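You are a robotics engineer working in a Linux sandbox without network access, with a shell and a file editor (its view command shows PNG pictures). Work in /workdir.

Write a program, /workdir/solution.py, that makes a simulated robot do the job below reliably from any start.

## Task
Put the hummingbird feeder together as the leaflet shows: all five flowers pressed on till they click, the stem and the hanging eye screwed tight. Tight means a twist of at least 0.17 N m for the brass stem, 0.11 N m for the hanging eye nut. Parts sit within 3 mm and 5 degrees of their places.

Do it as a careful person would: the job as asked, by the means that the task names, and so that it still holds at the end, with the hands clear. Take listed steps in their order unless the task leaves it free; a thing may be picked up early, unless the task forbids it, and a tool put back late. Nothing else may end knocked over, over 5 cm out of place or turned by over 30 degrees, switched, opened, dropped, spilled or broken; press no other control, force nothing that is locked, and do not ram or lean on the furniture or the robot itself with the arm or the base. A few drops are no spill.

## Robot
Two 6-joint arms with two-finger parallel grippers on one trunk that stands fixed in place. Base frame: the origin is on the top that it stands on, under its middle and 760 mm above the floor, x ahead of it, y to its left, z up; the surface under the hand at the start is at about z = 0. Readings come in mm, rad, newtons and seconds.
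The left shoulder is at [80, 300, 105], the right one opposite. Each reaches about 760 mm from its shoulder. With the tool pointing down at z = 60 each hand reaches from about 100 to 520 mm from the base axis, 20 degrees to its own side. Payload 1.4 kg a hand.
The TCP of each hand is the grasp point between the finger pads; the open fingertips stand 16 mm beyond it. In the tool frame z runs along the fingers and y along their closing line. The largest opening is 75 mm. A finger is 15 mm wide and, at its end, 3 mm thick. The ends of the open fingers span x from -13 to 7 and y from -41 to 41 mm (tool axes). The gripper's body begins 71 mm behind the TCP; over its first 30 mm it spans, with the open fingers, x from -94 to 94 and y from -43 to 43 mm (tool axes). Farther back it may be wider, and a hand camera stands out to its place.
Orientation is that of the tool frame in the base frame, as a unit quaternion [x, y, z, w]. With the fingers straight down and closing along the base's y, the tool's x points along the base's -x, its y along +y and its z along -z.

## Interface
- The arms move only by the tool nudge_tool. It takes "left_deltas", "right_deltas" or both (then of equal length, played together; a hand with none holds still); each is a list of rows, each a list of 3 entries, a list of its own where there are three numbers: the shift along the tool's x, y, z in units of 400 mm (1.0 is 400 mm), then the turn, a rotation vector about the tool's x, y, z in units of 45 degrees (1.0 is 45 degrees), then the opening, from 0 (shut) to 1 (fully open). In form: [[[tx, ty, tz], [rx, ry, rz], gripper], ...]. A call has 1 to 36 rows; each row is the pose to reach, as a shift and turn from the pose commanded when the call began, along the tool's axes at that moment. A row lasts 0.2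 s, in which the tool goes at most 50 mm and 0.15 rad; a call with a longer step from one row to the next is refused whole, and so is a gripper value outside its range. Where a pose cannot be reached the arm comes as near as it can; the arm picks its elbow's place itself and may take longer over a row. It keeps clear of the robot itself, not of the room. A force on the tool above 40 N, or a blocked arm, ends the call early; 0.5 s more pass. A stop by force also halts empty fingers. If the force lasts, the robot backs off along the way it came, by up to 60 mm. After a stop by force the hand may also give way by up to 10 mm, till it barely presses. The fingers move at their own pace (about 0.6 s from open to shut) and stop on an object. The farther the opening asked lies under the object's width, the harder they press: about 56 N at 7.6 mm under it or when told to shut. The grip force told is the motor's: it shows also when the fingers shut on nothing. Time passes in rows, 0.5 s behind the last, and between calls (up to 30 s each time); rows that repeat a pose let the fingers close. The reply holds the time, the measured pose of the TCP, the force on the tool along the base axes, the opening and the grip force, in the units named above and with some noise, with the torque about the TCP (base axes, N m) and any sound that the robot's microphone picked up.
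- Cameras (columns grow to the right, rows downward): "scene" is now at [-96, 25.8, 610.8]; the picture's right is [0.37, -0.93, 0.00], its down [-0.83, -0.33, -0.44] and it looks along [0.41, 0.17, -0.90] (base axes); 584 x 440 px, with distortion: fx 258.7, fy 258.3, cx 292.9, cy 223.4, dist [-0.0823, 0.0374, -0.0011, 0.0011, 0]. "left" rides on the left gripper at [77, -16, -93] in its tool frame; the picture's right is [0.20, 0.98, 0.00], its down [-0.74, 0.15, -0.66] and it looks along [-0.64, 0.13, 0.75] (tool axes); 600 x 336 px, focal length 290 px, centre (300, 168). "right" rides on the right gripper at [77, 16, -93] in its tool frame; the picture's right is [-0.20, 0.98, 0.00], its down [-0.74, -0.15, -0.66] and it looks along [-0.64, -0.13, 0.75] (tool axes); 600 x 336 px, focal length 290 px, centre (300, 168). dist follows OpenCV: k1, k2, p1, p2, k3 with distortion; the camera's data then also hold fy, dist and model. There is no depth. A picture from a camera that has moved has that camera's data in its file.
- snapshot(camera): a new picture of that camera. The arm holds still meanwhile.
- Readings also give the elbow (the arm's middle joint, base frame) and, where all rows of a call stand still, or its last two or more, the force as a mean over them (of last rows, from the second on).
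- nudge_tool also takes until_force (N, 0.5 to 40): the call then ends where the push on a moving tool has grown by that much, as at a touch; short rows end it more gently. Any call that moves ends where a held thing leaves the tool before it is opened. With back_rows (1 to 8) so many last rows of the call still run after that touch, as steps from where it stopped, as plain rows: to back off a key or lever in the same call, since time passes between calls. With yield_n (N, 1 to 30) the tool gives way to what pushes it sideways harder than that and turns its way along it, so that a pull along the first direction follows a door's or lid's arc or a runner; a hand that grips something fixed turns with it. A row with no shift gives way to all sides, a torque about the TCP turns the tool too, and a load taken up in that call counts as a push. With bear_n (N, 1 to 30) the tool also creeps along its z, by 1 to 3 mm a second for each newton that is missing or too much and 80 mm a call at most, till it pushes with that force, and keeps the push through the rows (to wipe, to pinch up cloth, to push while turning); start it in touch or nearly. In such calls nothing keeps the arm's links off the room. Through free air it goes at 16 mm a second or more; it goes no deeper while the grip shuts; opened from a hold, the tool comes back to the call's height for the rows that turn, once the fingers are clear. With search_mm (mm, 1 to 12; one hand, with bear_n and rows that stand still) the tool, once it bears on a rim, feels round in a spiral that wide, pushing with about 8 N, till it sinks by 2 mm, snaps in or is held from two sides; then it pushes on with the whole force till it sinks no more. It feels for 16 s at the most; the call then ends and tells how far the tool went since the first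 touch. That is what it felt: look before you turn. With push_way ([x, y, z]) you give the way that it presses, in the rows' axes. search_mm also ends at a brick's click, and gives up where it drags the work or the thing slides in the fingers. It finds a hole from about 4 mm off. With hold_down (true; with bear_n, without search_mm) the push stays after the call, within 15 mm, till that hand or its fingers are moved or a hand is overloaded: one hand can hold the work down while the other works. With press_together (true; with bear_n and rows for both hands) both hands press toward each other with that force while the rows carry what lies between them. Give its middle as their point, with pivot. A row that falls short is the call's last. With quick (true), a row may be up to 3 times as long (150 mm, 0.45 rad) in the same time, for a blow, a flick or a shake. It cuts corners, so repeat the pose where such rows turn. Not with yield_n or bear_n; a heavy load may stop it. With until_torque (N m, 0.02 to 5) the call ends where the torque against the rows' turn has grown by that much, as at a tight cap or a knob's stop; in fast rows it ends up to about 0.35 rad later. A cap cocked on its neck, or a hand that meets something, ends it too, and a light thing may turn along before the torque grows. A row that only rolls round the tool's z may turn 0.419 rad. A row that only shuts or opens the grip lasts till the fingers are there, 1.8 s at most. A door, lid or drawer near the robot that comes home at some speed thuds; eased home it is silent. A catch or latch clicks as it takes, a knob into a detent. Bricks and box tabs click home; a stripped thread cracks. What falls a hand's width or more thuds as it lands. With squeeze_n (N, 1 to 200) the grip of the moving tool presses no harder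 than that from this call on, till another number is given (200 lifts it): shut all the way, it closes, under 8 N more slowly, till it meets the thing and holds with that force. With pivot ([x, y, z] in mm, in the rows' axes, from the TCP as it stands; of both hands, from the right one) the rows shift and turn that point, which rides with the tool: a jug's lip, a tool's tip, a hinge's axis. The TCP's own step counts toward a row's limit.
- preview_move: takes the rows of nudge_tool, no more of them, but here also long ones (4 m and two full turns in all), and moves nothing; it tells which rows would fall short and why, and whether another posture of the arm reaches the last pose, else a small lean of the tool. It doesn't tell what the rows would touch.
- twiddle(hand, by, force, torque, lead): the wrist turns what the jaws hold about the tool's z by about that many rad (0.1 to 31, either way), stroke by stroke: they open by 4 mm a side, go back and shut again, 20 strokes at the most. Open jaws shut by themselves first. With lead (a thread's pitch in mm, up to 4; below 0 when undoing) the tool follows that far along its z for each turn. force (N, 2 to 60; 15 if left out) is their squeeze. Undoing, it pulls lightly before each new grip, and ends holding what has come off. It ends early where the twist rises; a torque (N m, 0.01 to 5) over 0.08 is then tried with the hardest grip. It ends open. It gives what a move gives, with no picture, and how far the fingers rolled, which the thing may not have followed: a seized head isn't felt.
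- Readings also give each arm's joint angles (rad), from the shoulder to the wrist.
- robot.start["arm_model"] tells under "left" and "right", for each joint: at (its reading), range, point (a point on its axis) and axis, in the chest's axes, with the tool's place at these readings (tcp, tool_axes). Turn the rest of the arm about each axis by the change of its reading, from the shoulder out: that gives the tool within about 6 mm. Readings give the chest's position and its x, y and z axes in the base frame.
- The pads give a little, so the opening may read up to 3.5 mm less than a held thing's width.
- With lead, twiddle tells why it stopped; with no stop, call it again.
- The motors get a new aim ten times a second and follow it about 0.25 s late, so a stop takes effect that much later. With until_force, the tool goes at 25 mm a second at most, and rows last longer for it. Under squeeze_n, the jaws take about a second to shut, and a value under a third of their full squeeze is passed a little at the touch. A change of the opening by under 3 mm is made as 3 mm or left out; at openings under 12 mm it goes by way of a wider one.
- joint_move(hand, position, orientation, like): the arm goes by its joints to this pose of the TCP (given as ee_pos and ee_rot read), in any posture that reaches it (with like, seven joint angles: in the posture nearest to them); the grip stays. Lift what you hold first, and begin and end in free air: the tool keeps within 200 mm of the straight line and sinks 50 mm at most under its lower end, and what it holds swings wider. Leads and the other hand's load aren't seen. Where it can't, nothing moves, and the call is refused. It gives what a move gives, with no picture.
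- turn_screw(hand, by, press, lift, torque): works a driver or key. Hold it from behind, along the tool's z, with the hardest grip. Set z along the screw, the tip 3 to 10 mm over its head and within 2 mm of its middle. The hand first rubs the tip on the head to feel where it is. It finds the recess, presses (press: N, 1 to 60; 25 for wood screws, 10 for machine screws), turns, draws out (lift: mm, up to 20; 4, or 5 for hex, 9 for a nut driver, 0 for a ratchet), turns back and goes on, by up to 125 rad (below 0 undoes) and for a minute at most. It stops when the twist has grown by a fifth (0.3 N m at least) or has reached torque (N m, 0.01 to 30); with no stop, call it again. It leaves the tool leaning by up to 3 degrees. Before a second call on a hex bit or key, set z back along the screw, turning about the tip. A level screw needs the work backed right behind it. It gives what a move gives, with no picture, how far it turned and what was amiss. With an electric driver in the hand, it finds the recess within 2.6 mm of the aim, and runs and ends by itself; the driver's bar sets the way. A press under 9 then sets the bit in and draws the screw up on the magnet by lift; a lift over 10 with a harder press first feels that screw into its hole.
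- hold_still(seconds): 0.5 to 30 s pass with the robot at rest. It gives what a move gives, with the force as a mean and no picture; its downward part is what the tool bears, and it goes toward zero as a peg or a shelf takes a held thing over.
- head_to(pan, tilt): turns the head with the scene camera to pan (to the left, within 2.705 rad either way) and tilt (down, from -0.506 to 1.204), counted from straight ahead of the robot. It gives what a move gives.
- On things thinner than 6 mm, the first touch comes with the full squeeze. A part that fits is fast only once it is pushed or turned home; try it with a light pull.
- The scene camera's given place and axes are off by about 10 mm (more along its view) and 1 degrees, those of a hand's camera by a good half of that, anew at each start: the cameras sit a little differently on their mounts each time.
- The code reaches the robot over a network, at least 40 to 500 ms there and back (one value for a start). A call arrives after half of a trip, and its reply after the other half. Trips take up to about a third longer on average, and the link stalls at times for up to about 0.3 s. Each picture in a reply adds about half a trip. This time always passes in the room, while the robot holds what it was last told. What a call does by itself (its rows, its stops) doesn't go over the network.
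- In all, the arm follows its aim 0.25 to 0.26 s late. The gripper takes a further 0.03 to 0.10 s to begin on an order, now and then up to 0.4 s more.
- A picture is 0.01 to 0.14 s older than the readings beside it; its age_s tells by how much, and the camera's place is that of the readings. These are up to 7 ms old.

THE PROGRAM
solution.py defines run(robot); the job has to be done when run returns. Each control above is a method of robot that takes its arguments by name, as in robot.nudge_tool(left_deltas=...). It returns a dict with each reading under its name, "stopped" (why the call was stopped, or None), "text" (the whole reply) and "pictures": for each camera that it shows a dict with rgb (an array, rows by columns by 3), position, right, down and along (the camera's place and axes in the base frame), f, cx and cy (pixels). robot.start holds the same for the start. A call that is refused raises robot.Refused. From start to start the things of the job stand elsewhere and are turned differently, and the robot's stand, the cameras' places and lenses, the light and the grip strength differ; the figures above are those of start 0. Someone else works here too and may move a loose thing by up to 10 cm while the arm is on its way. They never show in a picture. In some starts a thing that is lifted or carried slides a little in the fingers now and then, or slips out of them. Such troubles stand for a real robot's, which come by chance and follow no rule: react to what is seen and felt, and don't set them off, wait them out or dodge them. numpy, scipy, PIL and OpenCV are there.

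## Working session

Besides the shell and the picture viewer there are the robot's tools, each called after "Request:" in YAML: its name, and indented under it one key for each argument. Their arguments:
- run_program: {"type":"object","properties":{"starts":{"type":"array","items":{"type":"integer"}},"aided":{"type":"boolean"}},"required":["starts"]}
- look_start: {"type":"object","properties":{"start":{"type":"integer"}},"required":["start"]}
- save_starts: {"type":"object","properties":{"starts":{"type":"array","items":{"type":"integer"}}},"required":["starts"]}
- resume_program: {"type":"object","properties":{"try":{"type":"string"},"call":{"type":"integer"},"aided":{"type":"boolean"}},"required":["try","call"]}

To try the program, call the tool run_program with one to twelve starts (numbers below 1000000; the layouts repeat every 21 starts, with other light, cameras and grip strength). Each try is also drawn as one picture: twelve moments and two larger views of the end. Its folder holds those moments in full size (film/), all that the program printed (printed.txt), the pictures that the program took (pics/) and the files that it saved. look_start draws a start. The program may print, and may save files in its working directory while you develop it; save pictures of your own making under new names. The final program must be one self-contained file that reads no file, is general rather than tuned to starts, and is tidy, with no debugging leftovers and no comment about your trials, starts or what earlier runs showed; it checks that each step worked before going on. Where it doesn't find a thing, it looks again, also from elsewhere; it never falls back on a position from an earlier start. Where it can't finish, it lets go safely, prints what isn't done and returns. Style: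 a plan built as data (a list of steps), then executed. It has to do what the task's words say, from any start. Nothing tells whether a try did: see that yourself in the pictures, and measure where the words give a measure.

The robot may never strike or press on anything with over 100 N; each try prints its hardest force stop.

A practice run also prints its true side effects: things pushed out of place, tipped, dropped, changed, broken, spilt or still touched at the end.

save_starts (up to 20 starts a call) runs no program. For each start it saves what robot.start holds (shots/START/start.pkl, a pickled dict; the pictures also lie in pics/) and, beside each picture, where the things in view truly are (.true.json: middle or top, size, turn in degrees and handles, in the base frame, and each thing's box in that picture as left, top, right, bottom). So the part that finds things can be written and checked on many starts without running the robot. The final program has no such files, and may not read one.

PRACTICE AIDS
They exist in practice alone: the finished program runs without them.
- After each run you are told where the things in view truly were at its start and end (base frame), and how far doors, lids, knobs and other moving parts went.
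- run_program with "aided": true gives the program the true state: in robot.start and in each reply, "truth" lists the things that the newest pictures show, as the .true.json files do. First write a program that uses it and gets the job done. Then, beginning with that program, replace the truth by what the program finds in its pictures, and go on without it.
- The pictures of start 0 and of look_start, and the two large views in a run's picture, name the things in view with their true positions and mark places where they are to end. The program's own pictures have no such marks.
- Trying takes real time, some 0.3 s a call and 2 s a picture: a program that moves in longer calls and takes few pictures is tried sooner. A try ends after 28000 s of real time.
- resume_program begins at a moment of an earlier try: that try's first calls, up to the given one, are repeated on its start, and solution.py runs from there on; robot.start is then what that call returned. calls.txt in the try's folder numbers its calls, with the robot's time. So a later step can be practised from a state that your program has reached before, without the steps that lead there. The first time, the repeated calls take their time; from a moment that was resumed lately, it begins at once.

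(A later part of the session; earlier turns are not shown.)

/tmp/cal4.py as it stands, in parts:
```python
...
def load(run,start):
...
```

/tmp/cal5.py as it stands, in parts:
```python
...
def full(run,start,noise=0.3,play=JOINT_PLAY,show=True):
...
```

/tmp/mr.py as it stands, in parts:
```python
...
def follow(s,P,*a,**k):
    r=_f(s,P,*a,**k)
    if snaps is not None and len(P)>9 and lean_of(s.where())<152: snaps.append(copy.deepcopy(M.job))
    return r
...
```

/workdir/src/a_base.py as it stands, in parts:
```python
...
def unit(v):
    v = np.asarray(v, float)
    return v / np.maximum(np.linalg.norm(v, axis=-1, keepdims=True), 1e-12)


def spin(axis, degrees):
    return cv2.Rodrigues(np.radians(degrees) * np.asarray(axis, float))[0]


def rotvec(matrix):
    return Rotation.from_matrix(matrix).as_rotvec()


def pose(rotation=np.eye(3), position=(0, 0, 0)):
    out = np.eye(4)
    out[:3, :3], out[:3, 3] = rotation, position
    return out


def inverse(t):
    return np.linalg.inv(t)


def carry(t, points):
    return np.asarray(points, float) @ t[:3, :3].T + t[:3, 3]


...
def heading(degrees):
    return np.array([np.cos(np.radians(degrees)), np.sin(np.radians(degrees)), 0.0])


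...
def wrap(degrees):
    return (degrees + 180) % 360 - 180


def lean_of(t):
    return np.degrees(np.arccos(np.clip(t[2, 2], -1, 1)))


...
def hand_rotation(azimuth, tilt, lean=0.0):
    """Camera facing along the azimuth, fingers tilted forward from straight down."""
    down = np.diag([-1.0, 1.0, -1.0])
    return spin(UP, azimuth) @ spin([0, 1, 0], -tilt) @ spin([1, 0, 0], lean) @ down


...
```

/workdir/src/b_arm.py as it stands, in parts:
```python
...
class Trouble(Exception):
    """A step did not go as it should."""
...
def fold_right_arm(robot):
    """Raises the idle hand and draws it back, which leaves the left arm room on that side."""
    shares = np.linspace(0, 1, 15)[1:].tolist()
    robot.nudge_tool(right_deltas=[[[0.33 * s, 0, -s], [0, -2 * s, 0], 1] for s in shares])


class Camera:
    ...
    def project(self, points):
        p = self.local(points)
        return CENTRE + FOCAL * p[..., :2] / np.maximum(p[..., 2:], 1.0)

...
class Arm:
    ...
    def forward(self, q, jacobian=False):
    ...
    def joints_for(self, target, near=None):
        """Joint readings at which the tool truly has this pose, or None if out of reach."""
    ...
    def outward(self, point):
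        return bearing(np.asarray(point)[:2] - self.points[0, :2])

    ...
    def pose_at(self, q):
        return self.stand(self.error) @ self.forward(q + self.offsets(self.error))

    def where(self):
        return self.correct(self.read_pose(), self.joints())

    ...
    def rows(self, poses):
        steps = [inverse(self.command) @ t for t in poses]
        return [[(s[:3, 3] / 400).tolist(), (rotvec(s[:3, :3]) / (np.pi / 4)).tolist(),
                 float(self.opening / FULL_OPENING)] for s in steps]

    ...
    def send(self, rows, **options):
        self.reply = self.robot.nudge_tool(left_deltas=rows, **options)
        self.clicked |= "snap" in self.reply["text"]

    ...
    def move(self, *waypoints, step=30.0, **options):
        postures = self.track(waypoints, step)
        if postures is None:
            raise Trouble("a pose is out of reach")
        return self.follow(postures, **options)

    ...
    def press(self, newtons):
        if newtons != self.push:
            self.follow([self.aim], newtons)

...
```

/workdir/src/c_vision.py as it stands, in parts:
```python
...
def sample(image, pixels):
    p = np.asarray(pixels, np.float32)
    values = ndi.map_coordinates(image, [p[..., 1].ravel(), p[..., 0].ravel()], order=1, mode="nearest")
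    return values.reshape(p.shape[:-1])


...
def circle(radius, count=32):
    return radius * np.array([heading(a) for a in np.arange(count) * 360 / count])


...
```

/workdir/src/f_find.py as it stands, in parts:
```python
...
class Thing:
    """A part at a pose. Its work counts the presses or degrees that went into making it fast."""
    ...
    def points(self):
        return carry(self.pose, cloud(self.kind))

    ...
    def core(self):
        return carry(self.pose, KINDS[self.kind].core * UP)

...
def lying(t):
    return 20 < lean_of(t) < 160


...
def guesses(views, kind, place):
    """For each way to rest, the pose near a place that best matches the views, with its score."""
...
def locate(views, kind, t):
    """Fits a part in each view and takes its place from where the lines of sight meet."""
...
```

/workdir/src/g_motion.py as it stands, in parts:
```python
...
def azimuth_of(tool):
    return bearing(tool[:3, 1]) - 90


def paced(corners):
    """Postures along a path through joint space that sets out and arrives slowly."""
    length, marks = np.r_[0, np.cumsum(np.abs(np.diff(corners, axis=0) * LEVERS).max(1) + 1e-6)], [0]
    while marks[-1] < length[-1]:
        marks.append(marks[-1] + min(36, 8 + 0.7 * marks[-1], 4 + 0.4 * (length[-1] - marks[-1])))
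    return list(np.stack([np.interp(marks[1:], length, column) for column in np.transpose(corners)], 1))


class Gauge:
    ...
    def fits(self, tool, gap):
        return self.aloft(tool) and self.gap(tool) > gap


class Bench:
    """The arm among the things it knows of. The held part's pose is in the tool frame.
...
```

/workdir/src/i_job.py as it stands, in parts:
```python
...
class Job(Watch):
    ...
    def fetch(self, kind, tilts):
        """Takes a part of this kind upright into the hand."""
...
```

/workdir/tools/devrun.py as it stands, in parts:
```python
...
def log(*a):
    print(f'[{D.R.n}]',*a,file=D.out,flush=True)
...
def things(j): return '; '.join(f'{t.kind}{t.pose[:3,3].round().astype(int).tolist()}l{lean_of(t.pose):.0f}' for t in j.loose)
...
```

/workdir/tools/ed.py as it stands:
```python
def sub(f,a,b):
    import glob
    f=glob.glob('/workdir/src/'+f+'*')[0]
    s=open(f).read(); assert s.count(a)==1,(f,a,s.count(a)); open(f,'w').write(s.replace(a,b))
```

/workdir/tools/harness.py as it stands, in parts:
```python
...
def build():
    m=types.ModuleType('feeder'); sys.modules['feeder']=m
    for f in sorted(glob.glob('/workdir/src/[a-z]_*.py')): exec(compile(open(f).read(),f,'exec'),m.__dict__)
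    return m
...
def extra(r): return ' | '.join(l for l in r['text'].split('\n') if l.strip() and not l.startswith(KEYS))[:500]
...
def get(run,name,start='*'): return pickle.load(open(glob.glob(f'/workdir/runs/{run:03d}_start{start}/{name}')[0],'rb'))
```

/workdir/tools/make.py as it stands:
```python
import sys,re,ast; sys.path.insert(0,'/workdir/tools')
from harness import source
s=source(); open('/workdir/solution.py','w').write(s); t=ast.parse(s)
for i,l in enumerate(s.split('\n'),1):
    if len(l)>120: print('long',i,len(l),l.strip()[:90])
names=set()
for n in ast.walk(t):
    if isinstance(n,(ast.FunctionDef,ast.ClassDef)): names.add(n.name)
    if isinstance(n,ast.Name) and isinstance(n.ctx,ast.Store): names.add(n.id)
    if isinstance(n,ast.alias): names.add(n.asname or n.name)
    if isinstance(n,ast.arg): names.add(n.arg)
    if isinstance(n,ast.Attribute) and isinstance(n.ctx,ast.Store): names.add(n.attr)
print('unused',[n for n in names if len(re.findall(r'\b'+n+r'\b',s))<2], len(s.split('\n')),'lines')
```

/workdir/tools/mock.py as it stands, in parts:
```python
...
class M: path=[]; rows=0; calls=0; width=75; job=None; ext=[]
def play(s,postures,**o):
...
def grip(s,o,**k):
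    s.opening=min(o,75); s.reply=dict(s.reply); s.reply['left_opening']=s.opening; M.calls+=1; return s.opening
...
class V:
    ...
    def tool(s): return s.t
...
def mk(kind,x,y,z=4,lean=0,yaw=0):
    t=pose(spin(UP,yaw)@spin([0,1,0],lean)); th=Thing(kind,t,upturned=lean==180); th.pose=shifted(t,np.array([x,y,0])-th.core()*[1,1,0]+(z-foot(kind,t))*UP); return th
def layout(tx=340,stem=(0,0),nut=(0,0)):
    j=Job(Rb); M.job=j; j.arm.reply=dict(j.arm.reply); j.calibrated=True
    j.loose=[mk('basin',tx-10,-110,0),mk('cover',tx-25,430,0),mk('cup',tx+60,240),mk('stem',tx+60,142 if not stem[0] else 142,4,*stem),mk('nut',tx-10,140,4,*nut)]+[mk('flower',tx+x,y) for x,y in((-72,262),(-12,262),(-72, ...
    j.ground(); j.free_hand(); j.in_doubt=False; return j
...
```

```bash
cd /workdir; cat > /tmp/e3.py <<'E'
import sys; sys.path.insert(0,'/workdir/tools')
from ed import sub
sub('f_','''def find(views,''','''def hollow(views, cup):
    """Whether a cup shows its dark inside between its middle and its rim. Its outline hardly tells which side is up."""
    top, shades = cup.core() * [1, 1, 0] + (cup.top() - 2) * UP, []
    for view in views:
        red, camera = view.channels[0] - view.channels[1], view.camera()
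        ring, rest = (sample(red, camera.project([top + circle(radius, 24) for radius in radii]))
                      for radii in ((12, 14, 16), (5, 19, 21, 23)))
        shades.append(np.median(ring) / max(np.percentile(rest, 85), 1))
    return np.median(shades) < 0.8


def find(views,''')
sub('f_','''            found = [g for k in kinds if len(near) > 1 for g in guesses(near, k, middle - 11 * UP) if g[0] > 0]
            for _, kind, t in sorted(found, key=lambda g: -g[0])[:3]:
                fits.append((kind, locate(near, kind, t), floor))
''','''            likely = [g for k in kinds if len(near) > 1 for g in guesses(near, k, middle - 11 * UP) if g[0] > 0]
            for _, kind, t in sorted(likely, key=lambda g: -g[0])[:3]:
                found = locate(near, kind, t)
                if kind != "cup" or lying(t) or hollow(near, Thing(kind, found.pose)) == (lean_of(t) < 90):
                    fits.append((kind, found, floor))
''')
sub('b_','''    def rows(self, poses):
        steps = [inverse(self.command) @ t for t in poses]
        return [[(s[:3, 3] / 400).tolist(), (rotvec(s[:3, :3]) / (np.pi / 4)).tolist(),
                 float(self.opening / FULL_OPENING)] for s in steps]
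''','''    def rows(self, poses, shut=0):
        """Rows that lead through tool poses. In so many of the first the fingers stay shut."""
        steps = [inverse(self.command) @ t for t in poses]
        return [[(s[:3, 3] / 400).tolist(), (rotvec(s[:3, :3]) / (np.pi / 4)).tolist(),
                 float(self.opening / FULL_OPENING) if i >= shut else 0.0] for i, s in enumerate(steps)]
''')
sub('b_','def play(self, postures, **options):','def play(self, postures, shut=0, **options):')
sub('b_','self.send(self.rows(batch), **options)','self.send(self.rows(batch, shut + 1 - first), **options)')
sub('b_','''        """Opens the fingers while they still bear down lightly, so that they do not pull at what they leave."""
        self.press(min(self.push, 5))
        self.opening = min(opening, FULL_OPENING)
        self.press(0)
        self.grip(opening)
''','''        """Opens the fingers as the last of the push dies away, so that they do not pull at what they leave."""
        self.opening = min(opening, FULL_OPENING)
        if self.push:
            self.follow([self.aim], shut=np.ceil(self.push / 3) - 2)
        self.grip(opening)
''')
E
python3 /tmp/e3.py; python3 - <<'E'
import sys; sys.path.insert(0,'/workdir/tools')
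from mock import *
j=layout(240); a=j.arm; print(a.points,a.home[:3,3])
def chain(q):
    t=np.eye(4); P=[]
    for p,ax,an in zip(a.points,a.axes,np.degrees(q-a.rest)):
        P.append(carry(t,p)); r=spin(ax,an); t=t@pose(r,p-r@p)
    return np.array(P)
q=np.array([-0.937,0.38,1.977,1.44,1.421,0.197]); t=a.forward(q); print(chain(q)); print('local',carry(inverse(t),chain(q)))
for n,P in (('body',BODY),('wrist',WRIST)):
    W=carry(t,P); print(n,'ymax',W[:,1].max(),'to bottle',(np.linalg.norm(W[:,:2]-[285,615],axis=1)-43).min())
print('joints to bottle',np.linalg.norm(chain(q)[:,:2]-[285,615],axis=1)-43)
import json,glob
for f in glob.glob('shots/11/**/*scene.true.json',recursive=True):
    for t in json.load(open(f)):
        if any(k in t['name'] for k in('leaflet','press','rice','tray','jug')): print({k:v for k,v in t.items() if k in('name','centre','size','yaw','tilt')})
for p,*an in SURVEY:
    t=pose(hand_rotation(*an),p); print(p,carry(t,np.r_[BODY,WRIST])[:,1].max().round(),end='; ')
E
```

```text
[[ 59.9 300.1  64.1]
 [ 79.9 299.9 105. ]
 [192.6 298.9 343.8]
 [444.7 296.5 351.8]
 [482.8 296.2 277.1]
 [442.6 296.3 242.6]] [396.2 295.4 112.4]
[[ 59.9  300.1   64.1 ]
 [ 71.76 316.21 105.  ]
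 [129.74 395.17 350.21]
 [257.44 568.8  219.18]
 [249.24 557.73 136.46]
 [222.37 512.21 132.94]]
local [[ 115.22   70.14   83.1 ]
 [ 125.42   65.36   38.98]
 [ 203.21   42.23 -212.3 ]
 [ -41.87  -10.92 -239.43]
 [ -82.76   -7.76 -166.29]
 [ -43.97   -0.07 -131.05]]
body ymax 593.6763308649515 to bottle 12.535007739867055
wrist ymax 616.8360351171414 to bottle -21.4312409932665
joints to bottle [344.08 324.08 226.13  10.79  24.52  77.37]Traceback (most recent call last):
  File "<stdin>", line 16, in <module>
  File "<stdin>", line 16, in <genexpr>
TypeError: string indices must be integers, not 'str'
```

```bash
cd /workdir; cat > /tmp/ob.py <<'E'
import sys; sys.path.insert(0,'/workdir/tools')
from mock import *
def chain(a,q):
    t=np.eye(4); P=[]
    for p,ax,an in zip(a.points,a.axes,np.degrees(q-a.rest)):
        P.append(carry(t,p)); r=spin(ax,an); t=t@pose(r,p-r@p)
    return np.array(P)
def clutter(a,q,tx):
    """clearances: bottle, vase, leaflet, press; the calibrated frame lies about 13 mm behind the true one"""
    t=a.pose_at(q); C=chain(a,q)
    P=np.r_[carry(t,np.r_[BODY,WRIST,[[77,-16,-93],[0,0,15]]]),C[3:5]]; R=np.r_[np.zeros(len(P)-2),40,40]
    b=np.maximum(np.linalg.norm(P[:,:2]-[tx+45,615],axis=1)-43,P[:,2]-305)-R
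    v=np.linalg.norm(P-[tx+215,575,122],axis=1)-123-R
    l=np.maximum.reduce([-(P-[tx+243,202,133])@INTO_LEAFLET-45,P[:,2]-270,np.abs(P[:,1]-210)-200])-R
    p=np.maximum.reduce([tx+115-P[:,0],np.abs(P[:,1]+120)-75,P[:,2]-222])-R
    return np.array([b.min(),v.min(),l.min(),p.min()])
if __name__=='__main__':
    j=layout(240); a=j.arm
    for p,*an in SURVEY:
        t=pose(hand_rotation(*an),p); q=a.joints_for(t); W=carry(t,np.r_[BODY,WRIST])
        print(p,'diag %.0f'%((W-[235,191,0])@heading(50)).max(),clutter(a,q,240).round())
    import json,glob
    for f in glob.glob('shots/11/**/*scene.true.json',recursive=True):
        J=json.load(open(f)); J=J if isinstance(J,list) else J['things']
        for t in J:
            if any(k in t['name'] for k in('leaflet','press','rice','tray','jug')): print({k:v for k,v in t.items() if k in('name','centre','size','yaw','tilt')})
E
python3 /tmp/ob.py
```

```text
(230, 320, 150) diag 165 [154. 176. 179. 278.]
(290, 430, 150) diag 294 [ 61.  77. 116. 314.]
(260, 380, 150) diag 246 [ 82. 107. 161. 320.]
(260, 410, 150) diag 251 [ 67. 103. 113. 376.]
(290, 370, 150) diag 230 [131. 125. 133. 264.]
(340, 220, 150) diag 217 [206. 155.  58. 172.]
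(270, 120, 150) diag 118 [322. 262.  86. 128.]
(270, -50, 160) diag -31 [473. 415. 116.  28.]
(190, -100, 160) diag -138 [525. 489. 213.  89.]
(230, 30, 150) diag -42 [419. 377. 154.  46.]
(230, 180, 150) diag 63 [298. 265. 167. 104.]
(310, 160, 150) diag 106 [315. 237.  84.  96.]
(250, -40, 150) diag -11 [456. 402. 116.  49.]
(250, -60, 150) diag -63 [504. 436. 112.  25.]
{'name': 'hummingbird feeder leaflet', 'centre': [512.0, 219.0, 133.0], 'size': [420.0, 193.0, 265.0], 'yaw': -90.0, 'tilt': 0}
{'name': 'cream jug', 'centre': [400.0, -420.0, 73.0], 'size': [173.0, 120.0, 145.0], 'yaw': -160.0, 'tilt': 0}
{'name': 'cup of rice', 'centre': [240.0, -330.0, 26.0], 'size': [165.0, 78.0, 52.0], 'yaw': 0.0, 'tilt': 0}
{'name': 'tray of feeder parts', 'centre': [240.0, 202.0, 8.0], 'size': [210.0, 210.0, 16.0], 'yaw': -90.0, 'tilt': 0}
{'name': 'citrus press', 'centre': [493.0, -120.0, 111.0], 'size': [150.0, 275.0, 222.0], 'yaw': -90.0, 'tilt': 0}
```

```bash
cd /workdir; cat > /tmp/e4.py <<'E'
import sys; sys.path.insert(0,'/workdir/tools')
from ed import sub
sub('g_','''# The leaflet stands a little way behind the tray and leans back.
LEAFLET_GAP, INTO_LEAFLET = 20.0, spin([0, 1, 0], 20)[:, 0]
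''','''# The hand stays within these planes, given as an outward normal and a distance from the tray's middle:
# before the leaflet, which leans back, and short of the glassware, which does not show well in pictures.
FENCES = ((spin([0, 1, 0], 20)[:, 0], 117.5), (heading(50), 290.0), (heading(90), 410.0))
''')
sub('g_','''        """Whether the hand is clear of the trunk, of what stands at the left and of the leaflet behind the tray."""
        body = carry(tool, BODY)
        foremost = (np.r_[body[::2], carry(tool, WRIST)] @ INTO_LEAFLET).max()
        before_leaflet = self.tray is None or foremost < INTO_LEAFLET[0] * (self.tray[0] + TRAY_HALF + LEAFLET_GAP)
        return before_leaflet and body[:, 1].max() < 600 and np.linalg.norm(carry(tool, [0, 0, -70])[:2]) > 95
''','''        """Whether the hand is clear of the trunk and of what stands round the work."""
        hand = carry(tool, np.r_[BODY[::2], WRIST])
        inside = self.tray is None or all(((hand - self.tray) @ normal).max() < limit for normal, limit in FENCES)
        return inside and np.linalg.norm(carry(tool, [0, 0, -70])[:2]) > 95
''')
sub('h_','''            self.tray = (small.min(0) + small.max(0)) / 2
''','''            self.tray = (small.min(0) + small.max(0)) * [0.5, 0.5, 0]
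''')
E
python3 /tmp/e4.py; grep -n "self.tray" src/*.py | cut -c1-150; cat > /tmp/mc2.py <<'E'
import sys; sys.path.insert(0,'/tmp')
from ob import *
import mock
from scipy.spatial import cKDTree
_play=Arm.play
def play(s,P,**o):
    for q in P:
        c=clutter(s,q,M.tx)
        for i in range(4):
            if c[i]<M.low[i]: M.low[i]=c[i]; M.why[i]=('end' if q is P[-1] or np.abs(q-P[-1]).max()<0.03 else 'path',s.pose_at(q)[:3,3].round().astype(int).tolist(),[f.name for f in traceback.extract_stack()][-5:-2])
    return _play(s,P,**o)
Arm.play=play
n=bad=0
for seed in eval(sys.argv[2]):
    rng=np.random.default_rng(seed); kind=rng.choice(sys.argv[1].split(',')); M.low=np.full(4,999.); M.why=[0]*4
    tx=M.tx=rng.choice([340,290,240,240]); j=layout(tx); order=['flower','stem','cup','nut']
    j.cover_spot=np.array([tx+rng.uniform(-65,-5),rng.uniform(411,447),0])
    j.loose=[t for t in j.loose if t.kind in order[order.index(kind)+1:]]
    j.feeder=[mk('basin',190,-25,0),mk('cover',190,-25,28)]
    if kind!='flower': j.feeder+=[mk('flower',190+p[0],-25+p[1],40) for p in SPIGOTS]
    if kind in('cup','nut'): j.feeder+=[mk('stem',190,-25,58)]
    if kind=='nut': j.feeder+=[mk('cup',190,-25,117.5)]
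    while True:
        lean=int(rng.choice(KINDS[kind].leans[1:])); yaw=rng.uniform(0,360)
        th=mk(kind,tx+rng.uniform(-100,100),202+rng.uniform(-100,100),4,lean,yaw); P=th.points()
        if np.abs(P[:,:2]-[tx,202]).max()<100 and all(cKDTree(t.points()).query(P)[0].min()>3 for t in j.things()): break
    j.loose.append(th); n+=1
    try: j.fetch(kind,(12,18,25,30))
    except Trouble as e: bad+=1; print(seed,tx,kind,lean,th.grip()[:2].round(),'TROUBLE',e,flush=True)
    for i in range(4):
        if M.low[i]<15: print(seed,tx,kind,lean,('bottle','vase','leaflet','press')[i],round(M.low[i]),M.why[i],flush=True)
print('bad',bad,'of',n)
E
export OMP_NUM_THREADS=1; (timeout 420 python3 -u /tmp/mc2.py cup,flower "range(26)" > /tmp/o1.txt 2>&1 &  timeout 420 python3 -u /tmp/mc2.py stem,nut "range(100,132)" > /tmp/o2.txt 2>&1; wait); cat /tmp/o1.txt /tmp/o2.txt
```

```text
src/g_motion.py:78:        self.loose, self.feeder, self.held, self.tray = [], [], None, None
src/g_motion.py:110:        inside = self.tray is None or all(((hand - self.tray) @ normal).max() < limit for normal, limit in FENCES)
src/g_motion.py:173:        beyond = np.full(2, np.inf) if self.tray is None else np.abs(point - self.tray)[:2] - TRAY_HALF
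src/h_watch.py:52:        if self.tray is None and len(small):
src/h_watch.py:53:            self.tray = (small.min(0) + small.max(0)) * [0.5, 0.5, 0]
src/h_watch.py:57:                on_tray = self.tray is not None and np.abs(thing.core() - self.tray)[:2].max() < TRAY_HALF
src/h_watch.py:65:        if self.tray is not None and kind not in ("basin", "cover"):
src/h_watch.py:66:            grid = [np.r_[self.tray[:2] + offset, TRAY_FLOOR] for offset in product((0, -38, 38), repeat=2)]
Traceback (most recent call last):
  File "/tmp/mc2.py", line 16, in <module>
    tx=M.tx=rng.choice([340,290,240,240]); j=layout(tx); order=['flower','stem','cup','nut']
                                             ~~~~~~^^^^
  File "/workdir/tools/mock.py", line 44, in layout
    j.ground(); j.free_hand(); j.in_doubt=False; return j
                ~~~~~~~~~~~^^
  File "/workdir/src/i_job.py", line 305, in free_hand
    self.rise(60)
    ~~~~~~~~~^^^^
  File "/workdir/src/g_motion.py", line 154, in rise
    self.arm.follow(postures)
    ~~~~~~~~~~~~~~~^^^^^^^^^^
  File "/workdir/src/b_arm.py", line 220, in follow
    stopped = self.play(rows, **options)
  File "/tmp/mc2.py", line 8, in play
    c=clutter(s,q,M.tx)
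  File "/tmp/ob.py", line 14, in clutter
    l=np.maximum.reduce([-(P-[tx+243,202,133])@INTO_LEAFLET-45,P[:,2]-270,np.abs(P[:,1]-210)-200])-R
                                               ^^^^^^^^^^^^
NameError: name 'INTO_LEAFLET' is not defined
Traceback (most recent call last):
  File "/tmp/mc2.py", line 16, in <module>
    tx=M.tx=rng.choice([340,290,240,240]); j=layout(tx); order=['flower','stem','cup','nut']
                                             ~~~~~~^^^^
  File "/workdir/tools/mock.py", line 44, in layout
    j.ground(); j.free_hand(); j.in_doubt=False; return j
                ~~~~~~~~~~~^^
  File "/workdir/src/i_job.py", line 305, in free_hand
    self.rise(60)
    ~~~~~~~~~^^^^
  File "/workdir/src/g_motion.py", line 154, in rise
    self.arm.follow(postures)
    ~~~~~~~~~~~~~~~^^^^^^^^^^
  File "/workdir/src/b_arm.py", line 220, in follow
    stopped = self.play(rows, **options)
  File "/tmp/mc2.py", line 8, in play
    c=clutter(s,q,M.tx)
  File "/tmp/ob.py", line 14, in clutter
    l=np.maximum.reduce([-(P-[tx+243,202,133])@INTO_LEAFLET-45,P[:,2]-270,np.abs(P[:,1]-210)-200])-R
                                               ^^^^^^^^^^^^
NameError: name 'INTO_LEAFLET' is not defined
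```

```bash
cd /workdir; sed -i 's/@INTO_LEAFLET/@FENCES[0][0]/; s/np.r_\[BODY,WRIST,\[/np.r_[BODY[::2],WRIST,[/' /tmp/ob.py; export OMP_NUM_THREADS=1; (timeout 420 python3 -u /tmp/mc2.py cup,flower "range(26)" > /tmp/o1.txt 2>&1 &  timeout 420 python3 -u /tmp/mc2.py stem,nut "range(100,132)" > /tmp/o2.txt 2>&1; wait); cat /tmp/o1.txt /tmp/o2.txt
```

```text
0 240 flower 180 leaflet -34 ('path', [396, 295, 121], ['layout', 'free_hand', 'rise'])
1 240 cup 180 leaflet -34 ('path', [396, 295, 121], ['layout', 'free_hand', 'rise'])
2 290 flower 66 leaflet 3 ('path', [396, 295, 121], ['layout', 'free_hand', 'rise'])
4 240 flower 180 leaflet -34 ('path', [396, 295, 121], ['layout', 'free_hand', 'rise'])
5 240 flower 180 leaflet -34 ('path', [396, 295, 121], ['layout', 'free_hand', 'rise'])
6 240 cup 180 leaflet -34 ('path', [396, 295, 121], ['layout', 'free_hand', 'rise'])
7 240 flower 66 leaflet -34 ('path', [396, 295, 121], ['layout', 'free_hand', 'rise'])
8 290 flower 180 leaflet 3 ('path', [396, 295, 121], ['layout', 'free_hand', 'rise'])
9 240 cup 90 leaflet -34 ('path', [396, 295, 121], ['layout', 'free_hand', 'rise'])
10 240 flower 180 leaflet -34 ('path', [396, 295, 121], ['layout', 'free_hand', 'rise'])
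12 290 flower 66 leaflet 3 ('path', [396, 295, 121], ['layout', 'free_hand', 'rise'])
13 240 flower 66 leaflet -34 ('path', [396, 295, 121], ['layout', 'free_hand', 'rise'])
14 240 cup 90 leaflet -34 ('path', [396, 295, 121], ['layout', 'free_hand', 'rise'])
15 240 flower 66 leaflet -34 ('path', [396, 295, 121], ['layout', 'free_hand', 'rise'])
16 240 flower 66 [169. 236.] TROUBLE the flower does not get upright
16 240 flower 66 leaflet -34 ('path', [396, 295, 121], ['layout', 'free_hand', 'rise'])
17 240 flower 180 leaflet -34 ('path', [396, 295, 121], ['layout', 'free_hand', 'rise'])
18 290 flower 66 leaflet 3 ('path', [396, 295, 121], ['layout', 'free_hand', 'rise'])
19 290 flower 66 leaflet 3 ('path', [396, 295, 121], ['layout', 'free_hand', 'rise'])
20 290 flower 180 leaflet 3 ('path', [396, 295, 121], ['layout', 'free_hand', 'rise'])
21 240 cup 90 leaflet -34 ('path', [396, 295, 121], ['layout', 'free_hand', 'rise'])
22 290 flower 66 leaflet 3 ('path', [396, 295, 121], ['layout', 'free_hand', 'rise'])
23 240 cup 180 leaflet -34 ('path', [396, 295, 121], ['layout', 'free_hand', 'rise'])
24 290 cup 90 leaflet 3 ('path', [396, 295, 121], ['layout', 'free_hand', 'rise'])
bad 1 of 26
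100 240 nut 90 leaflet -34 ('path', [396, 295, 121], ['layout', 'free_hand', 'rise'])
101 240 stem 92 leaflet -34 ('path', [396, 295, 121], ['layout', 'free_hand', 'rise'])
103 290 nut 109 leaflet 3 ('path', [396, 295, 121], ['layout', 'free_hand', 'rise'])
104 240 nut 90 leaflet -34 ('path', [396, 295, 121], ['layout', 'free_hand', 'rise'])
105 240 stem 92 leaflet -34 ('path', [396, 295, 121], ['layout', 'free_hand', 'rise'])
106 240 nut 109 leaflet -34 ('path', [396, 295, 121], ['layout', 'free_hand', 'rise'])
107 240 stem 92 leaflet -34 ('path', [396, 295, 121], ['layout', 'free_hand', 'rise'])
108 240 stem 92 leaflet -34 ('path', [396, 295, 121], ['layout', 'free_hand', 'rise'])
109 240 nut 90 leaflet -34 ('path', [396, 295, 121], ['layout', 'free_hand', 'rise'])
110 240 nut 109 leaflet -34 ('path', [396, 295, 121], ['layout', 'free_hand', 'rise'])
114 240 stem 92 leaflet -34 ('path', [396, 295, 121], ['layout', 'free_hand', 'rise'])
115 240 nut 90 leaflet -34 ('path', [396, 295, 121], ['layout', 'free_hand', 'rise'])
117 240 stem 92 leaflet -34 ('path', [396, 295, 121], ['layout', 'free_hand', 'rise'])
118 240 stem 92 leaflet -34 ('path', [396, 295, 121], ['layout', 'free_hand', 'rise'])
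119 240 stem 92 leaflet -34 ('path', [396, 295, 121], ['layout', 'free_hand', 'rise'])
120 240 stem 92 leaflet -34 ('path', [396, 295, 121], ['layout', 'free_hand', 'rise'])
121 240 stem 92 leaflet -34 ('path', [396, 295, 121], ['layout', 'free_hand', 'rise'])
122 240 nut 90 leaflet -34 ('path', [396, 295, 121], ['layout', 'free_hand', 'rise'])
123 240 stem 92 leaflet -34 ('path', [396, 295, 121], ['layout', 'free_hand', 'rise'])
124 240 nut 109 leaflet -34 ('path', [396, 295, 121], ['layout', 'free_hand', 'rise'])
125 240 stem 92 leaflet -34 ('path', [396, 295, 121], ['layout', 'free_hand', 'rise'])
128 240 nut 90 leaflet -34 ('path', [396, 295, 121], ['layout', 'free_hand', 'rise'])
129 290 nut 109 leaflet 3 ('path', [396, 295, 121], ['layout', 'free_hand', 'rise'])
130 290 nut 90 leaflet 3 ('path', [396, 295, 121], ['layout', 'free_hand', 'rise'])
130 290 nut 90 press 0 ('end', [332, 131, 61], ['stand_up', 'pick', 'rise'])
131 240 stem 92 leaflet -34 ('path', [396, 295, 121], ['layout', 'free_hand', 'rise'])
bad 0 of 32
```

```bash
cd /workdir; sed -i 's/    j.loose.append(th); n+=1/    j.loose.append(th); n+=1; j.arm.follow([np.r_[0.5,EASY_POSTURE,0]]); M.low[:]=999/' /tmp/mc2.py
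cat > /tmp/mcov.py <<'E'
import sys; sys.path.insert(0,'/tmp')
from ob import *
_play=Arm.play
def play(s,P,**o):
    for q in P: M.low=np.minimum(M.low,clutter(s,q,M.tx))
    return _play(s,P,**o)
Arm.play=play
_pick=Bench.pick
def pick(s,th,tool): M.txt='az%.0f t%.0f'%(wrap(azimuth_of(tool)-s.arm.outward(tool[:3,3])),180-lean_of(tool)); _pick(s,th,tool)
Bench.pick=pick
for tx in (240,340):
  for dx,y in ((-47,447),(-5,430),(-20,490),(40,440),(30,470),(-90,520),(-130,440),(70,410)):
    M.tx=tx; M.low=np.full(4,999.); j=layout(tx); j.tray=j.tray+[-8,-10,0]; j.loose=j.loose[2:]+[mk('cover',tx+dx,y,0)]; j.feeder=[mk('basin',190,-25,0)]
    j.arm.follow([np.r_[0.5,EASY_POSTURE,0]]); M.low[:]=999; M.txt=''
    try: j.do(PLAN[1]); r='ok'
    except Trouble as e: r=str(e)
    print(tx,dx,y,r,M.txt,M.low.round(),flush=True)
E
export OMP_NUM_THREADS=1; (timeout 300 python3 -u /tmp/mcov.py > /tmp/o1.txt 2>&1 &  timeout 300 python3 -u /tmp/mc2.py stem,nut,cup "range(100,130)" > /tmp/o2.txt 2>&1; wait); cat /tmp/o1.txt /tmp/o2.txt
```

```text
240 -47 447 ok az24 t12 [56. 85. 67.  6.]
240 -5 430 ok az36 t12 [53. 53. 67.  6.]
240 -20 490 ok az-2 t25 [42. 62. 64. 25.]
240 40 440 ok az4 t25 [65. 52. 67. 25.]
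240 30 470 ok az9 t30 [42. 40. 60. 34.]
240 -90 520 ok az4 t18 [42. 83. 50. 13.]
240 -130 440 ok az26 t12 [51. 90. 40.  6.]
240 70 410 ok az-24 t25 [81. 30. 65. 25.]
340 -47 447 ok az-32 t12 [ 61.  81. 136.  72.]
340 -5 430 ok az-25 t12 [ 66.  52. 112.  67.]
340 -20 490 ok az-0 t25 [ 33.  68. 122.  85.]
340 40 440 ok az13 t25 [65. 51. 81. 85.]
340 30 470 ok az20 t30 [42. 40. 99. 89.]
340 -90 520 ok az23 t18 [ 42. 115. 124.  73.]
340 -130 440 ok az29 t12 [112. 165. 151.  67.]
340 70 410 ok az-18 t25 [80. 29. 69. 86.]
bad 0 of 30
```

```bash
cd /workdir; cat > /tmp/q.py <<'E'
import sys,glob; sys.path.insert(0,'/workdir/tools')
from harness import *
for d in sorted(glob.glob('runs/054_*')):
    for e in pickle.load(open(d+'/log.pkl','rb')):
        t=e['r']['text']
        if e['name']=='preview_move' and 'short' in t: print(d[9:],e['n'],len(e['kw']['left_deltas']),t[:230])
        elif e['name']=='nudge_tool' and ('leant' in t or 'reach' in t): print(d[9:],e['n'],extra(e['r'])[:200])
E
python3 /tmp/q.py; grep -h "released" runs/054_*/dev.txt | awk '{print $4,$6}' | sort -n -k1,1 -k2,2 | awk '{a[$1]=a[$1]" "$2} END{for(k in a) print k":"a[k]}' | cut -c1-250; grep "^\[2[3-9][0-9]\]" runs/054_start86/dev.txt | grep -v "sight_feeder\|held" | cut -c1-190 | head -20
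```

```text
start116 376 34 left hand would fall short: row 29, 30, 31, 32, 33, 34 (row 29: joint 4 at its end (1 is at the shoulder); short by 5.0 mm and 4.468 rad; another posture of the arm reaches the last pose)
start116 377 33 left hand would fall short: row 25, 26, 27, 28, 29, 30, 31, 32, 33 (row 25: joint 4 at its end (1 is at the shoulder); short by 7.0 mm and 5.288 rad; no clear posture reaches the last pose from here; it does with the tool turned b
start72 231 32 left hand would fall short: row 29, 30, 31, 32 (row 29: joint 6 at its end (1 is at the shoulder); short by 6.0 mm and 2.618 rad; another posture of the arm reaches the last pose)
start72 232 33 left hand would fall short: row 28, 29, 30, 31, 32, 33 (row 28: joint 4 at its end (1 is at the shoulder); short by 11.0 mm and 5.096 rad; another posture of the arm reaches the last pose)
start72 233 33 left hand would fall short: row 30, 31, 32, 33 (row 30: joint 6 at its end (1 is at the shoulder); short by 3.0 mm and 2.601 rad; another posture of the arm reaches the last pose)
start72 234 34 left hand would fall short: row 28, 29, 30, 31, 32, 33, 34 (row 28: joint 4 at its end (1 is at the shoulder); short by 7.0 mm and 4.695 rad; another posture of the arm reaches the last pose)
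start72 235 33 left hand would fall short: row 29, 30, 31, 32, 33 (row 29: joint 4 at its end (1 is at the shoulder); short by 16.0 mm and 5.131 rad; another posture of the arm reaches the last pose)
start72 236 33 left hand would fall short: row 29, 30, 31, 32, 33 (row 29: joint 6 at its end (1 is at the shoulder); short by 7.0 mm and 2.601 rad; another posture of the arm reaches the last pose)
start72 237 34 left hand would fall short: row 28, 29, 30, 31, 32, 33, 34 (row 28: joint 4 at its end (1 is at the shoulder); short by 11.0 mm and 4.992 rad; another posture of the arm reaches the last pose)
start72 238 33 left hand would fall short: row 30, 31, 32, 33 (row 30: joint 6 at its end (1 is at the shoulder); short by 4.0 mm and 2.618 rad; another posture of the arm reaches the last pose)
start72 239 33 left hand would fall short: row 27, 28, 29, 30, 31, 32, 33 (row 27: joint 4 at its end (1 is at the shoulder); short by 7.0 mm and 4.555 rad; another posture of the arm reaches the last pose)
start72 240 33 left hand would fall short: row 29, 30, 31, 32, 33 (row 29: joint 4 at its end (1 is at the shoulder); short by 15.0 mm and 5.044 rad; another posture of the arm reaches the last pose)
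start74 258 32 left hand would fall short: row 26, 27, 28, 29, 30, 31, 32 (row 26: joint 6 at its end (1 is at the shoulder); short by 3.0 mm and 2.304 rad; another posture of the arm reaches the last pose)
start95 255 32 left hand would fall short: row 26, 27, 28, 29, 30, 31, 32 (row 26: joint 6 at its end (1 is at the shoulder); short by 3.0 mm and 2.286 rad; another posture of the arm reaches the last pose)
start95 270 32 left hand would fall short: row 30, 31, 32 (row 30: joint 6 at its end (1 is at the shoulder); short by 3.0 mm and 3.037 rad; another posture of the arm reaches the last pose)
start95 271 33 left hand would fall short: row 28, 29, 30, 31, 32, 33 (row 28: joint 4 at its end (1 is at the shoulder); short by 9.0 mm and 5.306 rad; no clear posture reaches the last pose from here; it does with the tool turned by [-0.175, 0
start95 369 the left forearm leant on something, up to 9 N | heard: thud
0: -18.6 -1.7 -1.6 -1.3 -1.3 -1.0 -0.9 -0.7 -0.7 -0.6 -0.4 -0.4 -0.3 -0.2 -0.2 -0.2 -0.2 -0.1 -0.1 -0.1 -0.1 -0.1 -0.1 -0.1 -0.1 -0.1 -0.1 -0.1 -0.0 -0.0 -0.0 -0.0 0.0 0.0 0.0 0.0 0.0 0.0 0.0 0.0 0.0 0.0 0.0 0.1 0.2 0.6 0.6 0.7 0.9 0.9 0.9 1.0
2: -2.4 -2.4 -1.4 -1.3 -0.9 -0.8 -0.5 -0.4 -0.3 -0.2 -0.2 -0.0 -0.0 0.1 0.1 0.1 0.2 0.3 0.9 3.0
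12: -3.1 -2.7 -2.0 -1.9 -0.1
14: -2.7 -0.6 -0.1 0.2 0.6 0.7 0.8 0.8 0.9 1.1 1.2 1.2 1.2 1.3 1.3 1.3 1.6 1.8 1.8 1.9
16: -3.8 -3.3 -3.3 -2.5 -2.2 -2.0 -1.9 -1.8 -1.3 -1.3 -1.1 -1.0 -0.8 -0.8 -0.5 -0.4 -0.3 -0.3 -0.2 -0.1 0.1 0.3 0.5 0.5 1.3
20: -2.6 -2.5 -2.4 -1.3 -1.2 -1.2 -0.9 -0.6 -0.5 -0.4 0.1 0.3 0.5 0.9 1.3 1.4 1.4 1.7
24: 2.5
[233] picked stem az 84 tilt 31 w 20.4 grip [-1.7 -0.   8.8]
[235] allows True min leeway 0.35 30
[239] put_down stem [379.19 234.23   4.  ] lean 0 tilt 64
[240]   released push 0 dz -18.6 [1.4, -1.0, 1.5]
[243]   fit pick stem s0.00 [365.2 227.2   4. ] lean 0.0 yaw 63 marks  | stem[348, 186, 15]t92y-4
[243] TROUBLE the stem is not where it was in do>set_on>fetch>pick | taken
[244]   released push 0 dz 0.0 [-3.4, 0.1, -0.9]
[249] find_feeder 2 [187.56 -21.07  -0.69]
[251] inspect f+f+f+f+f+ views 1
[280] survey stem[351, 236, 17]l92; nut[423, 117, 16]l90; cup[346, 288, 4]l0 real 1318
[280] upending (0, array([ 0.04,  0.51, -0.86]))
[282]   fit pick stem s0.75 [350.1 237.5  17.1] lean 92.0 yaw 86 marks  | stem[348, 186, 15]t92y-4
[287] picked stem az -70 tilt 31 w 20.6 grip [ 1.1 -0.   9.9]
[289] allows True min leeway 0.21 25
[292] put_down stem [340.98 196.44   4.  ] lean 0 tilt 62
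[293]   released push 0 dz 0.2 [-0.5, -0.4, -0.5]
[296]   fit pick stem s0.93 [341.6 195.5   4. ] lean 0.0 yaw -21 marks  | stem[342, 193, 53]t0y61
```

```bash
cd /workdir; cat > /tmp/q.py <<'E'
import sys,glob; sys.path.insert(0,'/workdir/tools')
from harness import *
for e in get(54,'log.pkl',86):
    r=e['r']
    if 222<=e['n']<=244:
        T=[(t['name'][:6],t['centre']) for t in r.get('truth',[]) if t['name'].endswith(('cup','stem','parts'))] if e['name']=='snapshot' else ''
        print(e['n'],e['name'][:5],r.get('left_ee_pos',''),r.get('left_ft_force',''),r.get('left_opening',''),T,extra(r)[:60] if e['name']!='snapshot' else '')
E
python3 /tmp/q.py; grep "survey" runs/054_start86/dev.txt | grep -o "^\[[0-9]*\]\|cup[^;]*\|nut[^;]*"|tr '\n' ' '
cat > solution.py <<'E'
import sys; sys.path.insert(0,'/workdir/tools')
from harness import *
F=build(); globals().update({k:v for k,v in F.__dict__.items() if not k.startswith('__')})
def unwrap(rows):
    last=np.zeros(3); out=[]
    for s,w,g in rows:
        w=np.array(w); w=min((w,w-8*unit(w)),key=lambda v:np.linalg.norm(v-last)); last=w; out.append([s,w.tolist(),g])
    return out
def run(robot):
    fold_right_arm(robot); arm=Arm(robot)
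    A=np.array([0.5,-0.35,1.8,1.35,1.8,1.9]); B=np.array([0.6,-0.3,1.8,1.35,1.9,-1.7])
    arm.follow(paced([arm.aim,arm.aim-0.3*SHOULDER,A]))
    for name,f,a,b in (('wrapped',list,A,B),('unwrapped',unwrap,B,A)):
        P=[a+(b-a)*s for s in np.linspace(0,1,31)[1:]]; T=list(map(arm.forward,P)); rows=f(arm.rows(T))
        print(name,np.round([np.linalg.norm(r[1]) for r in rows[-8:]],2),'preview:',robot.preview_move(left_deltas=rows)['text'][:200])
        t0=arm.reply['time']; r=arm.reply=robot.nudge_tool(left_deltas=rows); arm.command=T[-1]; print(r['time']-t0,r['left_joint angles'],extra(r))
E
```

```text
222 nudge [138.5, -45.9, 64.9] [1.0, -0.8, 1.4] 45.1  
223 nudge [138.5, -45.9, 64.8] [0.7, 0.2, 1.2] 45.1  
224 nudge [140.2, -46.0, 85.0] [-0.2, -4.6, -1.4] 45.1  
225 nudge [179.5, -1.4, 109.6] [1.0, -7.1, 2.4] 74.9  
226 snaps    [('ant mo', [370.0, 257.0, 18.0]), ('brass ', [393.0, 173.0, 15.0]), ('tray o', [340.0, 202.0, 8.0])] 
227 nudge [396.9, 176.7, 72.7] [-7.6, 0.8, -1.9] 74.9  
228 snaps    [('ant mo', [370.0, 257.0, 18.0]), ('brass ', [393.0, 173.0, 15.0]), ('tray o', [340.0, 202.0, 8.0])] 
229 nudge [387.0, 161.1, 52.3] [1.3, 0.7, 1.3] 35.0  
230 nudge [387.3, 160.0, 30.6] [0.4, 0.3, 2.1] 35.0  
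231 nudge [387.3, 159.7, 23.0] [1.2, 0.0, 2.4] 35.0  
232 nudge [387.4, 159.9, 21.4] [1.2, 0.2, 2.9] 20.4  
233 nudge [385.9, 161.9, 50.8] [3.0, -1.1, -3.1] 20.4  
234 snaps    [('ant mo', [370.0, 257.0, 18.0]), ('brass ', [391.0, 174.0, 44.0]), ('tray o', [340.0, 202.0, 8.0])] 
235 previ     every row is in reach
236 nudge [353.3, 237.9, 139.8] [0.4, -1.8, 1.1] 20.4  
237 nudge [372.2, 228.0, 92.0] [0.9, 0.7, 1.5] 20.4  
238 nudge [377.2, 227.8, 87.6] [-0.1, -0.2, 6.8] 20.4  
239 nudge [378.5, 228.0, 86.5] [0.3, -0.9, 7.6] 20.4  
240 nudge [377.3, 225.5, 67.9] [1.4, -1.0, 1.5] 34.3  
241 nudge [376.6, 228.8, 118.5] [-0.7, 0.2, -1.7] 34.3  
242 nudge [377.4, 236.8, 99.4] [-3.2, 0.0, 0.2] 74.9  
243 snaps    [('ant mo', [346.0, 285.0, 22.0]), ('brass ', [348.0, 186.0, 15.0]), ('tray o', [340.0, 202.0, 8.0])] 
244 nudge [377.4, 236.8, 99.4] [-3.4, 0.1, -0.9] 74.9  
[33] cup[393, 278, 4]l0 nut[421, 114, 16]l90 [280] nut[423, 117, 16]l90 cup[346, 288, 4]l0 real 1318 
```

Request:
run_program:
  starts: [2]
  aided: true

```text
start 2: the program ran to its end; ended at 24 s after 6 calls; force stops 0; side effects: none; picture: runs/055_start2/film.png
truly, at the start (base frame, mm): feeder basin middle [336.0, -116.0, 35.0], turned 100.0 degrees; feeder cover middle [293.0, 447.0, 15.0], turned 165.0 degrees; ant moat cup middle [394.0, 275.0, 18.0], turned -64.0 degrees; yellow flower port middle [268.0, 262.0, 13.0], turned 0.0 degrees; yellow flower port middle [268.0, 201.0, 13.0], turned 0.0 degrees; yellow flower port middle [268.0, 140.0, 13.0], turned 0.0 degrees; yellow flower port middle [322.0, 275.0, 13.0], turned 50.0 degrees; yellow flower port middle [328.0, 201.0, 13.0], turned 0.0 degrees; brass stem middle [395.0, 172.0, 15.0], turned -120.0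 degrees; hanging eye nut middle [401.0, 115.0, 16.0], turned -96.0 degrees; cup of rice middle [340.0, -330.0, 26.0], turned 0.0 degrees; tray of feeder parts middle [340.0, 202.0, 8.0], turned -90.0 degrees; cream jug middle [500.0, -420.0, 73.0], turned -160.0 degrees; hummingbird feeder leaflet middle [594.0, 208.0, 133.0], turned -88.0 degrees; walnut middle [334.0, -480.0, 23.0], turned 90.0 degrees; nut bowl middle [310.0, -480.0, 21.0], turned 0.0 degrees
truly, at the end (base frame, mm): feeder basin middle [336.0, -116.0, 35.0], turned 100.0 degrees; feeder cover middle [293.0, 447.0, 15.0], turned 165.0 degrees; ant moat cup middle [394.0, 275.0, 18.0], turned -64.0 degrees; yellow flower port middle [268.0, 262.0, 13.0], turned 0.0 degrees; yellow flower port middle [268.0, 201.0, 13.0], turned 0.0 degrees; yellow flower port middle [268.0, 140.0, 13.0], turned 0.0 degrees; yellow flower port middle [322.0, 275.0, 13.0], turned 50.0 degrees; yellow flower port middle [328.0, 201.0, 13.0], turned 0.0 degrees; brass stem middle [395.0, 172.0, 15.0], turned -120.0 degrees; hanging eye nut middle [401.0, 115.0, 16.0], turned -96.0 degrees; tray of feeder parts middle [340.0, 202.0, 8.0], turned -90.0 degrees; hummingbird feeder leaflet middle [594.0, 208.0, 133.0], turned -88.0 degrees
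truly, parts that move: wire bail turns from 0 (shut) to 115 (open) degrees: 0 at the start, 0 to 0 on the way, 0 at the end
wrapped [3.62 3.78 3.94 3.91 3.75 3.59 3.43 3.28] preview: left hand would fall short: row 26, 27, 28, 29, 30 (row 26: joint 6 at its end (1 is at the shoulder); short by 3.0 mm and 2.548 rad; another posture of the arm reaches the last pose)
7.199999999999999 [0.592, -0.307, 0.0, 1.805, 1.346, 1.89, -1.693] 
unwrapped [3.62 3.77 3.93 4.09 4.25 4.4  4.56 4.72] preview: every row is in reach
7.199999999999999 [0.51, -0.351, 0.0, 1.805, 1.347, 1.808, 1.899]
```

```bash
cd /workdir; cat > /tmp/e5.py <<'E'
import sys; sys.path.insert(0,'/workdir/tools')
from ed import sub
sub('b_','''        """Rows that lead through tool poses. In so many of the first the fingers stay shut."""
        steps = [inverse(self.command) @ t for t in poses]
        return [[(s[:3, 3] / 400).tolist(), (rotvec(s[:3, :3]) / (np.pi / 4)).tolist(),
                 float(self.opening / FULL_OPENING) if i >= shut else 0.0] for i, s in enumerate(steps)]
''','''        """Rows through tool poses, their turns running on past a half turn. So many of the first keep the grip."""
        rows, turn = [], np.zeros(3)
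        for step in (inverse(self.command) @ t for t in poses):
            short = rotvec(step[:3, :3])
            turn = min(short, short - 2 * np.pi * unit(short), key=lambda way: np.linalg.norm(way - turn))
            opening = float(self.opening / FULL_OPENING) if len(rows) >= shut else 0.0
            rows.append([(step[:3, 3] / 400).tolist(), (turn / (np.pi / 4)).tolist(), opening])
        return rows
''')
sub('i_','''        self.arm.move(tool, step=2)
        thing, self.held = come''','''        self.arm.move(tool, step=2)
        if self.arm.where()[2, 3] > tool[2, 3] + 9:
            raise Trouble(f"the {self.held.kind} does not get down to its place")
        thing, self.held = come''')
sub('h_','''        """Where a part may be put aside: in the tray if it is small, where the cover lay, or where the work is."""
''','''        """Where a part may be put aside: in the tray if it is small, where the cover lay, or where the work is.

        After a setback another spot comes first.
        """
''')
sub('h_','''            grid = [np.r_[self.tray[:2] + offset, TRAY_FLOOR] for offset in product((0, -38, 38), repeat=2)]
            return grid + spots
        return spots + list(WORK_SPOTS)
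''','''            spots = [self.tray + [*offset, TRAY_FLOOR] for offset in product((0, -38, 38), repeat=2)] + spots
        else:
            spots += list(WORK_SPOTS)
        return list(np.roll(spots, -self.setbacks, axis=0))
''')
E
python3 /tmp/e5.py; python3 tools/make.py; export OMP_NUM_THREADS=1
cat > /tmp/q.py <<'E'
import sys,glob; sys.path.insert(0,'/workdir/tools')
from devrun import *
# how far above the planned height did the hand stay in earlier put-downs
import re
for d in sorted(glob.glob('runs/054_*')+glob.glob('runs/04[3-6]_*')):
    try: L={e['n']:e for e in pickle.load(open(d+'/log.pkl','rb'))}
    except Exception: continue
    for l in open(d+'/dev.txt'):
        m=re.match(r'\[(\d+)\] put_down (\w+).*tilt (\d+)',l)
        if m:
            n=int(m[1]); z=[L[k]['r']['left_ee_pos'][2] for k in (n-2,n-1,n) if 'left_ee_pos' in L[k]['r']]
            if len(z)==3: print('%s/%s:%.0f'%(m[2][0],m[3],30-(z[0]-z[2])),end=' ')
E
python3 /tmp/q.py; echo; (timeout 280 python3 -u /tmp/mr.py stem "range(8)" > /tmp/o1.txt 2>&1 & timeout 280 python3 -u tools/mock.py "((240,None),)" > /tmp/o2.txt 2>&1; wait); cat /tmp/o1.txt /tmp/o2.txt
```

```text
unused ['run'] 1879 lines
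b/23:10 s/60:5 n/36:6 b/24:7 n/39:2 b/24:8 b/24:8 b/24:9 b/23:8 s/61:8 b/24:9 b/23:8 n/39:4 b/24:7 b/23:8 s/1:8 b/23:8 n/39:5 b/24:8 n/39:10 b/24:9 b/23:11 b/23:10 b/24:6 s/13:2 s/59:3 b/22:6 b/23:7 b/23:9 b/23:10 n/12:2 n/39:1 b/24:8 b/23:8 c/45:3 b/24:7 b/23:9 b/23:8 n/38:3 b/24:10 b/24:12 s/2:3 s/60:6 b/24:8 b/23:8 b/24:7 n/36:6 b/24:8 b/24:9 s/13:0 s/57:2 b/23:9 s/1:4 s/62:6 b/24:10 s/64:24 s/62:10 n/37:1 b/23:9 s/1:6 s/61:6 c/43:-1 
easy [255.41 298.54 188.27] az+0 t+17 0.1858899999999999
stem bad 0 of 9
== 240 None
basin rows 74 calls 14 cpu 2.8
cover rows 346 calls 56 cpu 21.8
   sweep [ 100. -100.] tilt 12 stem rows 375 calls 60 cpu 25.9
cup rows 397 calls 64 cpu 28.4
   sweep [ 55. -55.] tilt 12 nut rows 380 calls 58 cpu 24.9
extent [  52.72 -186.26   -4.91] [426.65 517.27 130.  ]
```

```bash
cd /workdir; cat > /tmp/q.py <<'E'
import sys,glob,re; sys.path.insert(0,'/workdir/tools')
from devrun import *
for d in sorted(glob.glob('runs/054_*')+glob.glob('runs/04[3-6]_*')):
    try: L={e['n']:e for e in pickle.load(open(d+'/log.pkl','rb'))}; V=pickle.load(open(d+'/views.pkl','rb'))
    except Exception: continue
    arm=V[-1].arm; held=None
    def where(n): arm.reply=L[n]['r']; return arm.where()
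    for l in open(d+'/dev.txt'):
        m=re.match(r'\[(\d+)\] picked (\w+)',l)
        if m: pk=int(m[1]); grip=np.array(re.search(r'grip \[(.*)\]',l)[1].split(),float)
        m=re.match(r'\[(\d+)\]   held grip \[(.*?)\]',l)
        if m: grip=np.array(m[2].split(),float)
        m=re.match(r'\[(\d+)\] put_down (\w+) \[(.*)\] lean (\d+) tilt (\d+)',l)
        if m and m[4]=='0' and m[2] in('basin','stem'):
            z=float(m[3].split()[2])+KINDS[m[2]].holds[0][0]
            print('%s:%.1f'%(m[2][0],carry(where(int(m[1])),grip)[2]-z),end=' ')
E
python3 /tmp/q.py
```

```text
b:-0.8 s:2.6 b:-0.6 b:-0.8 b:-0.4 b:-1.1 b:-2.6 s:3.2 b:-0.1 b:-0.2 b:-1.1 b:0.3 b:-0.7 b:-1.0 b:-0.8 b:-0.8 b:-1.0 b:-1.2 s:2.4 b:-2.1 b:-0.9 b:-1.0 b:-0.7 b:-0.4 b:-0.6 b:-0.5 b:0.3 b:-1.0 b:-0.4 b:0.0 s:4.6 b:-1.1 b:-1.1 b:-0.6 b:-0.7 b:-0.9 s:2.7 b:-0.2 s:2.9 b:-0.4 s:23.3 s:1.6 b:-0.5 s:2.5 
```

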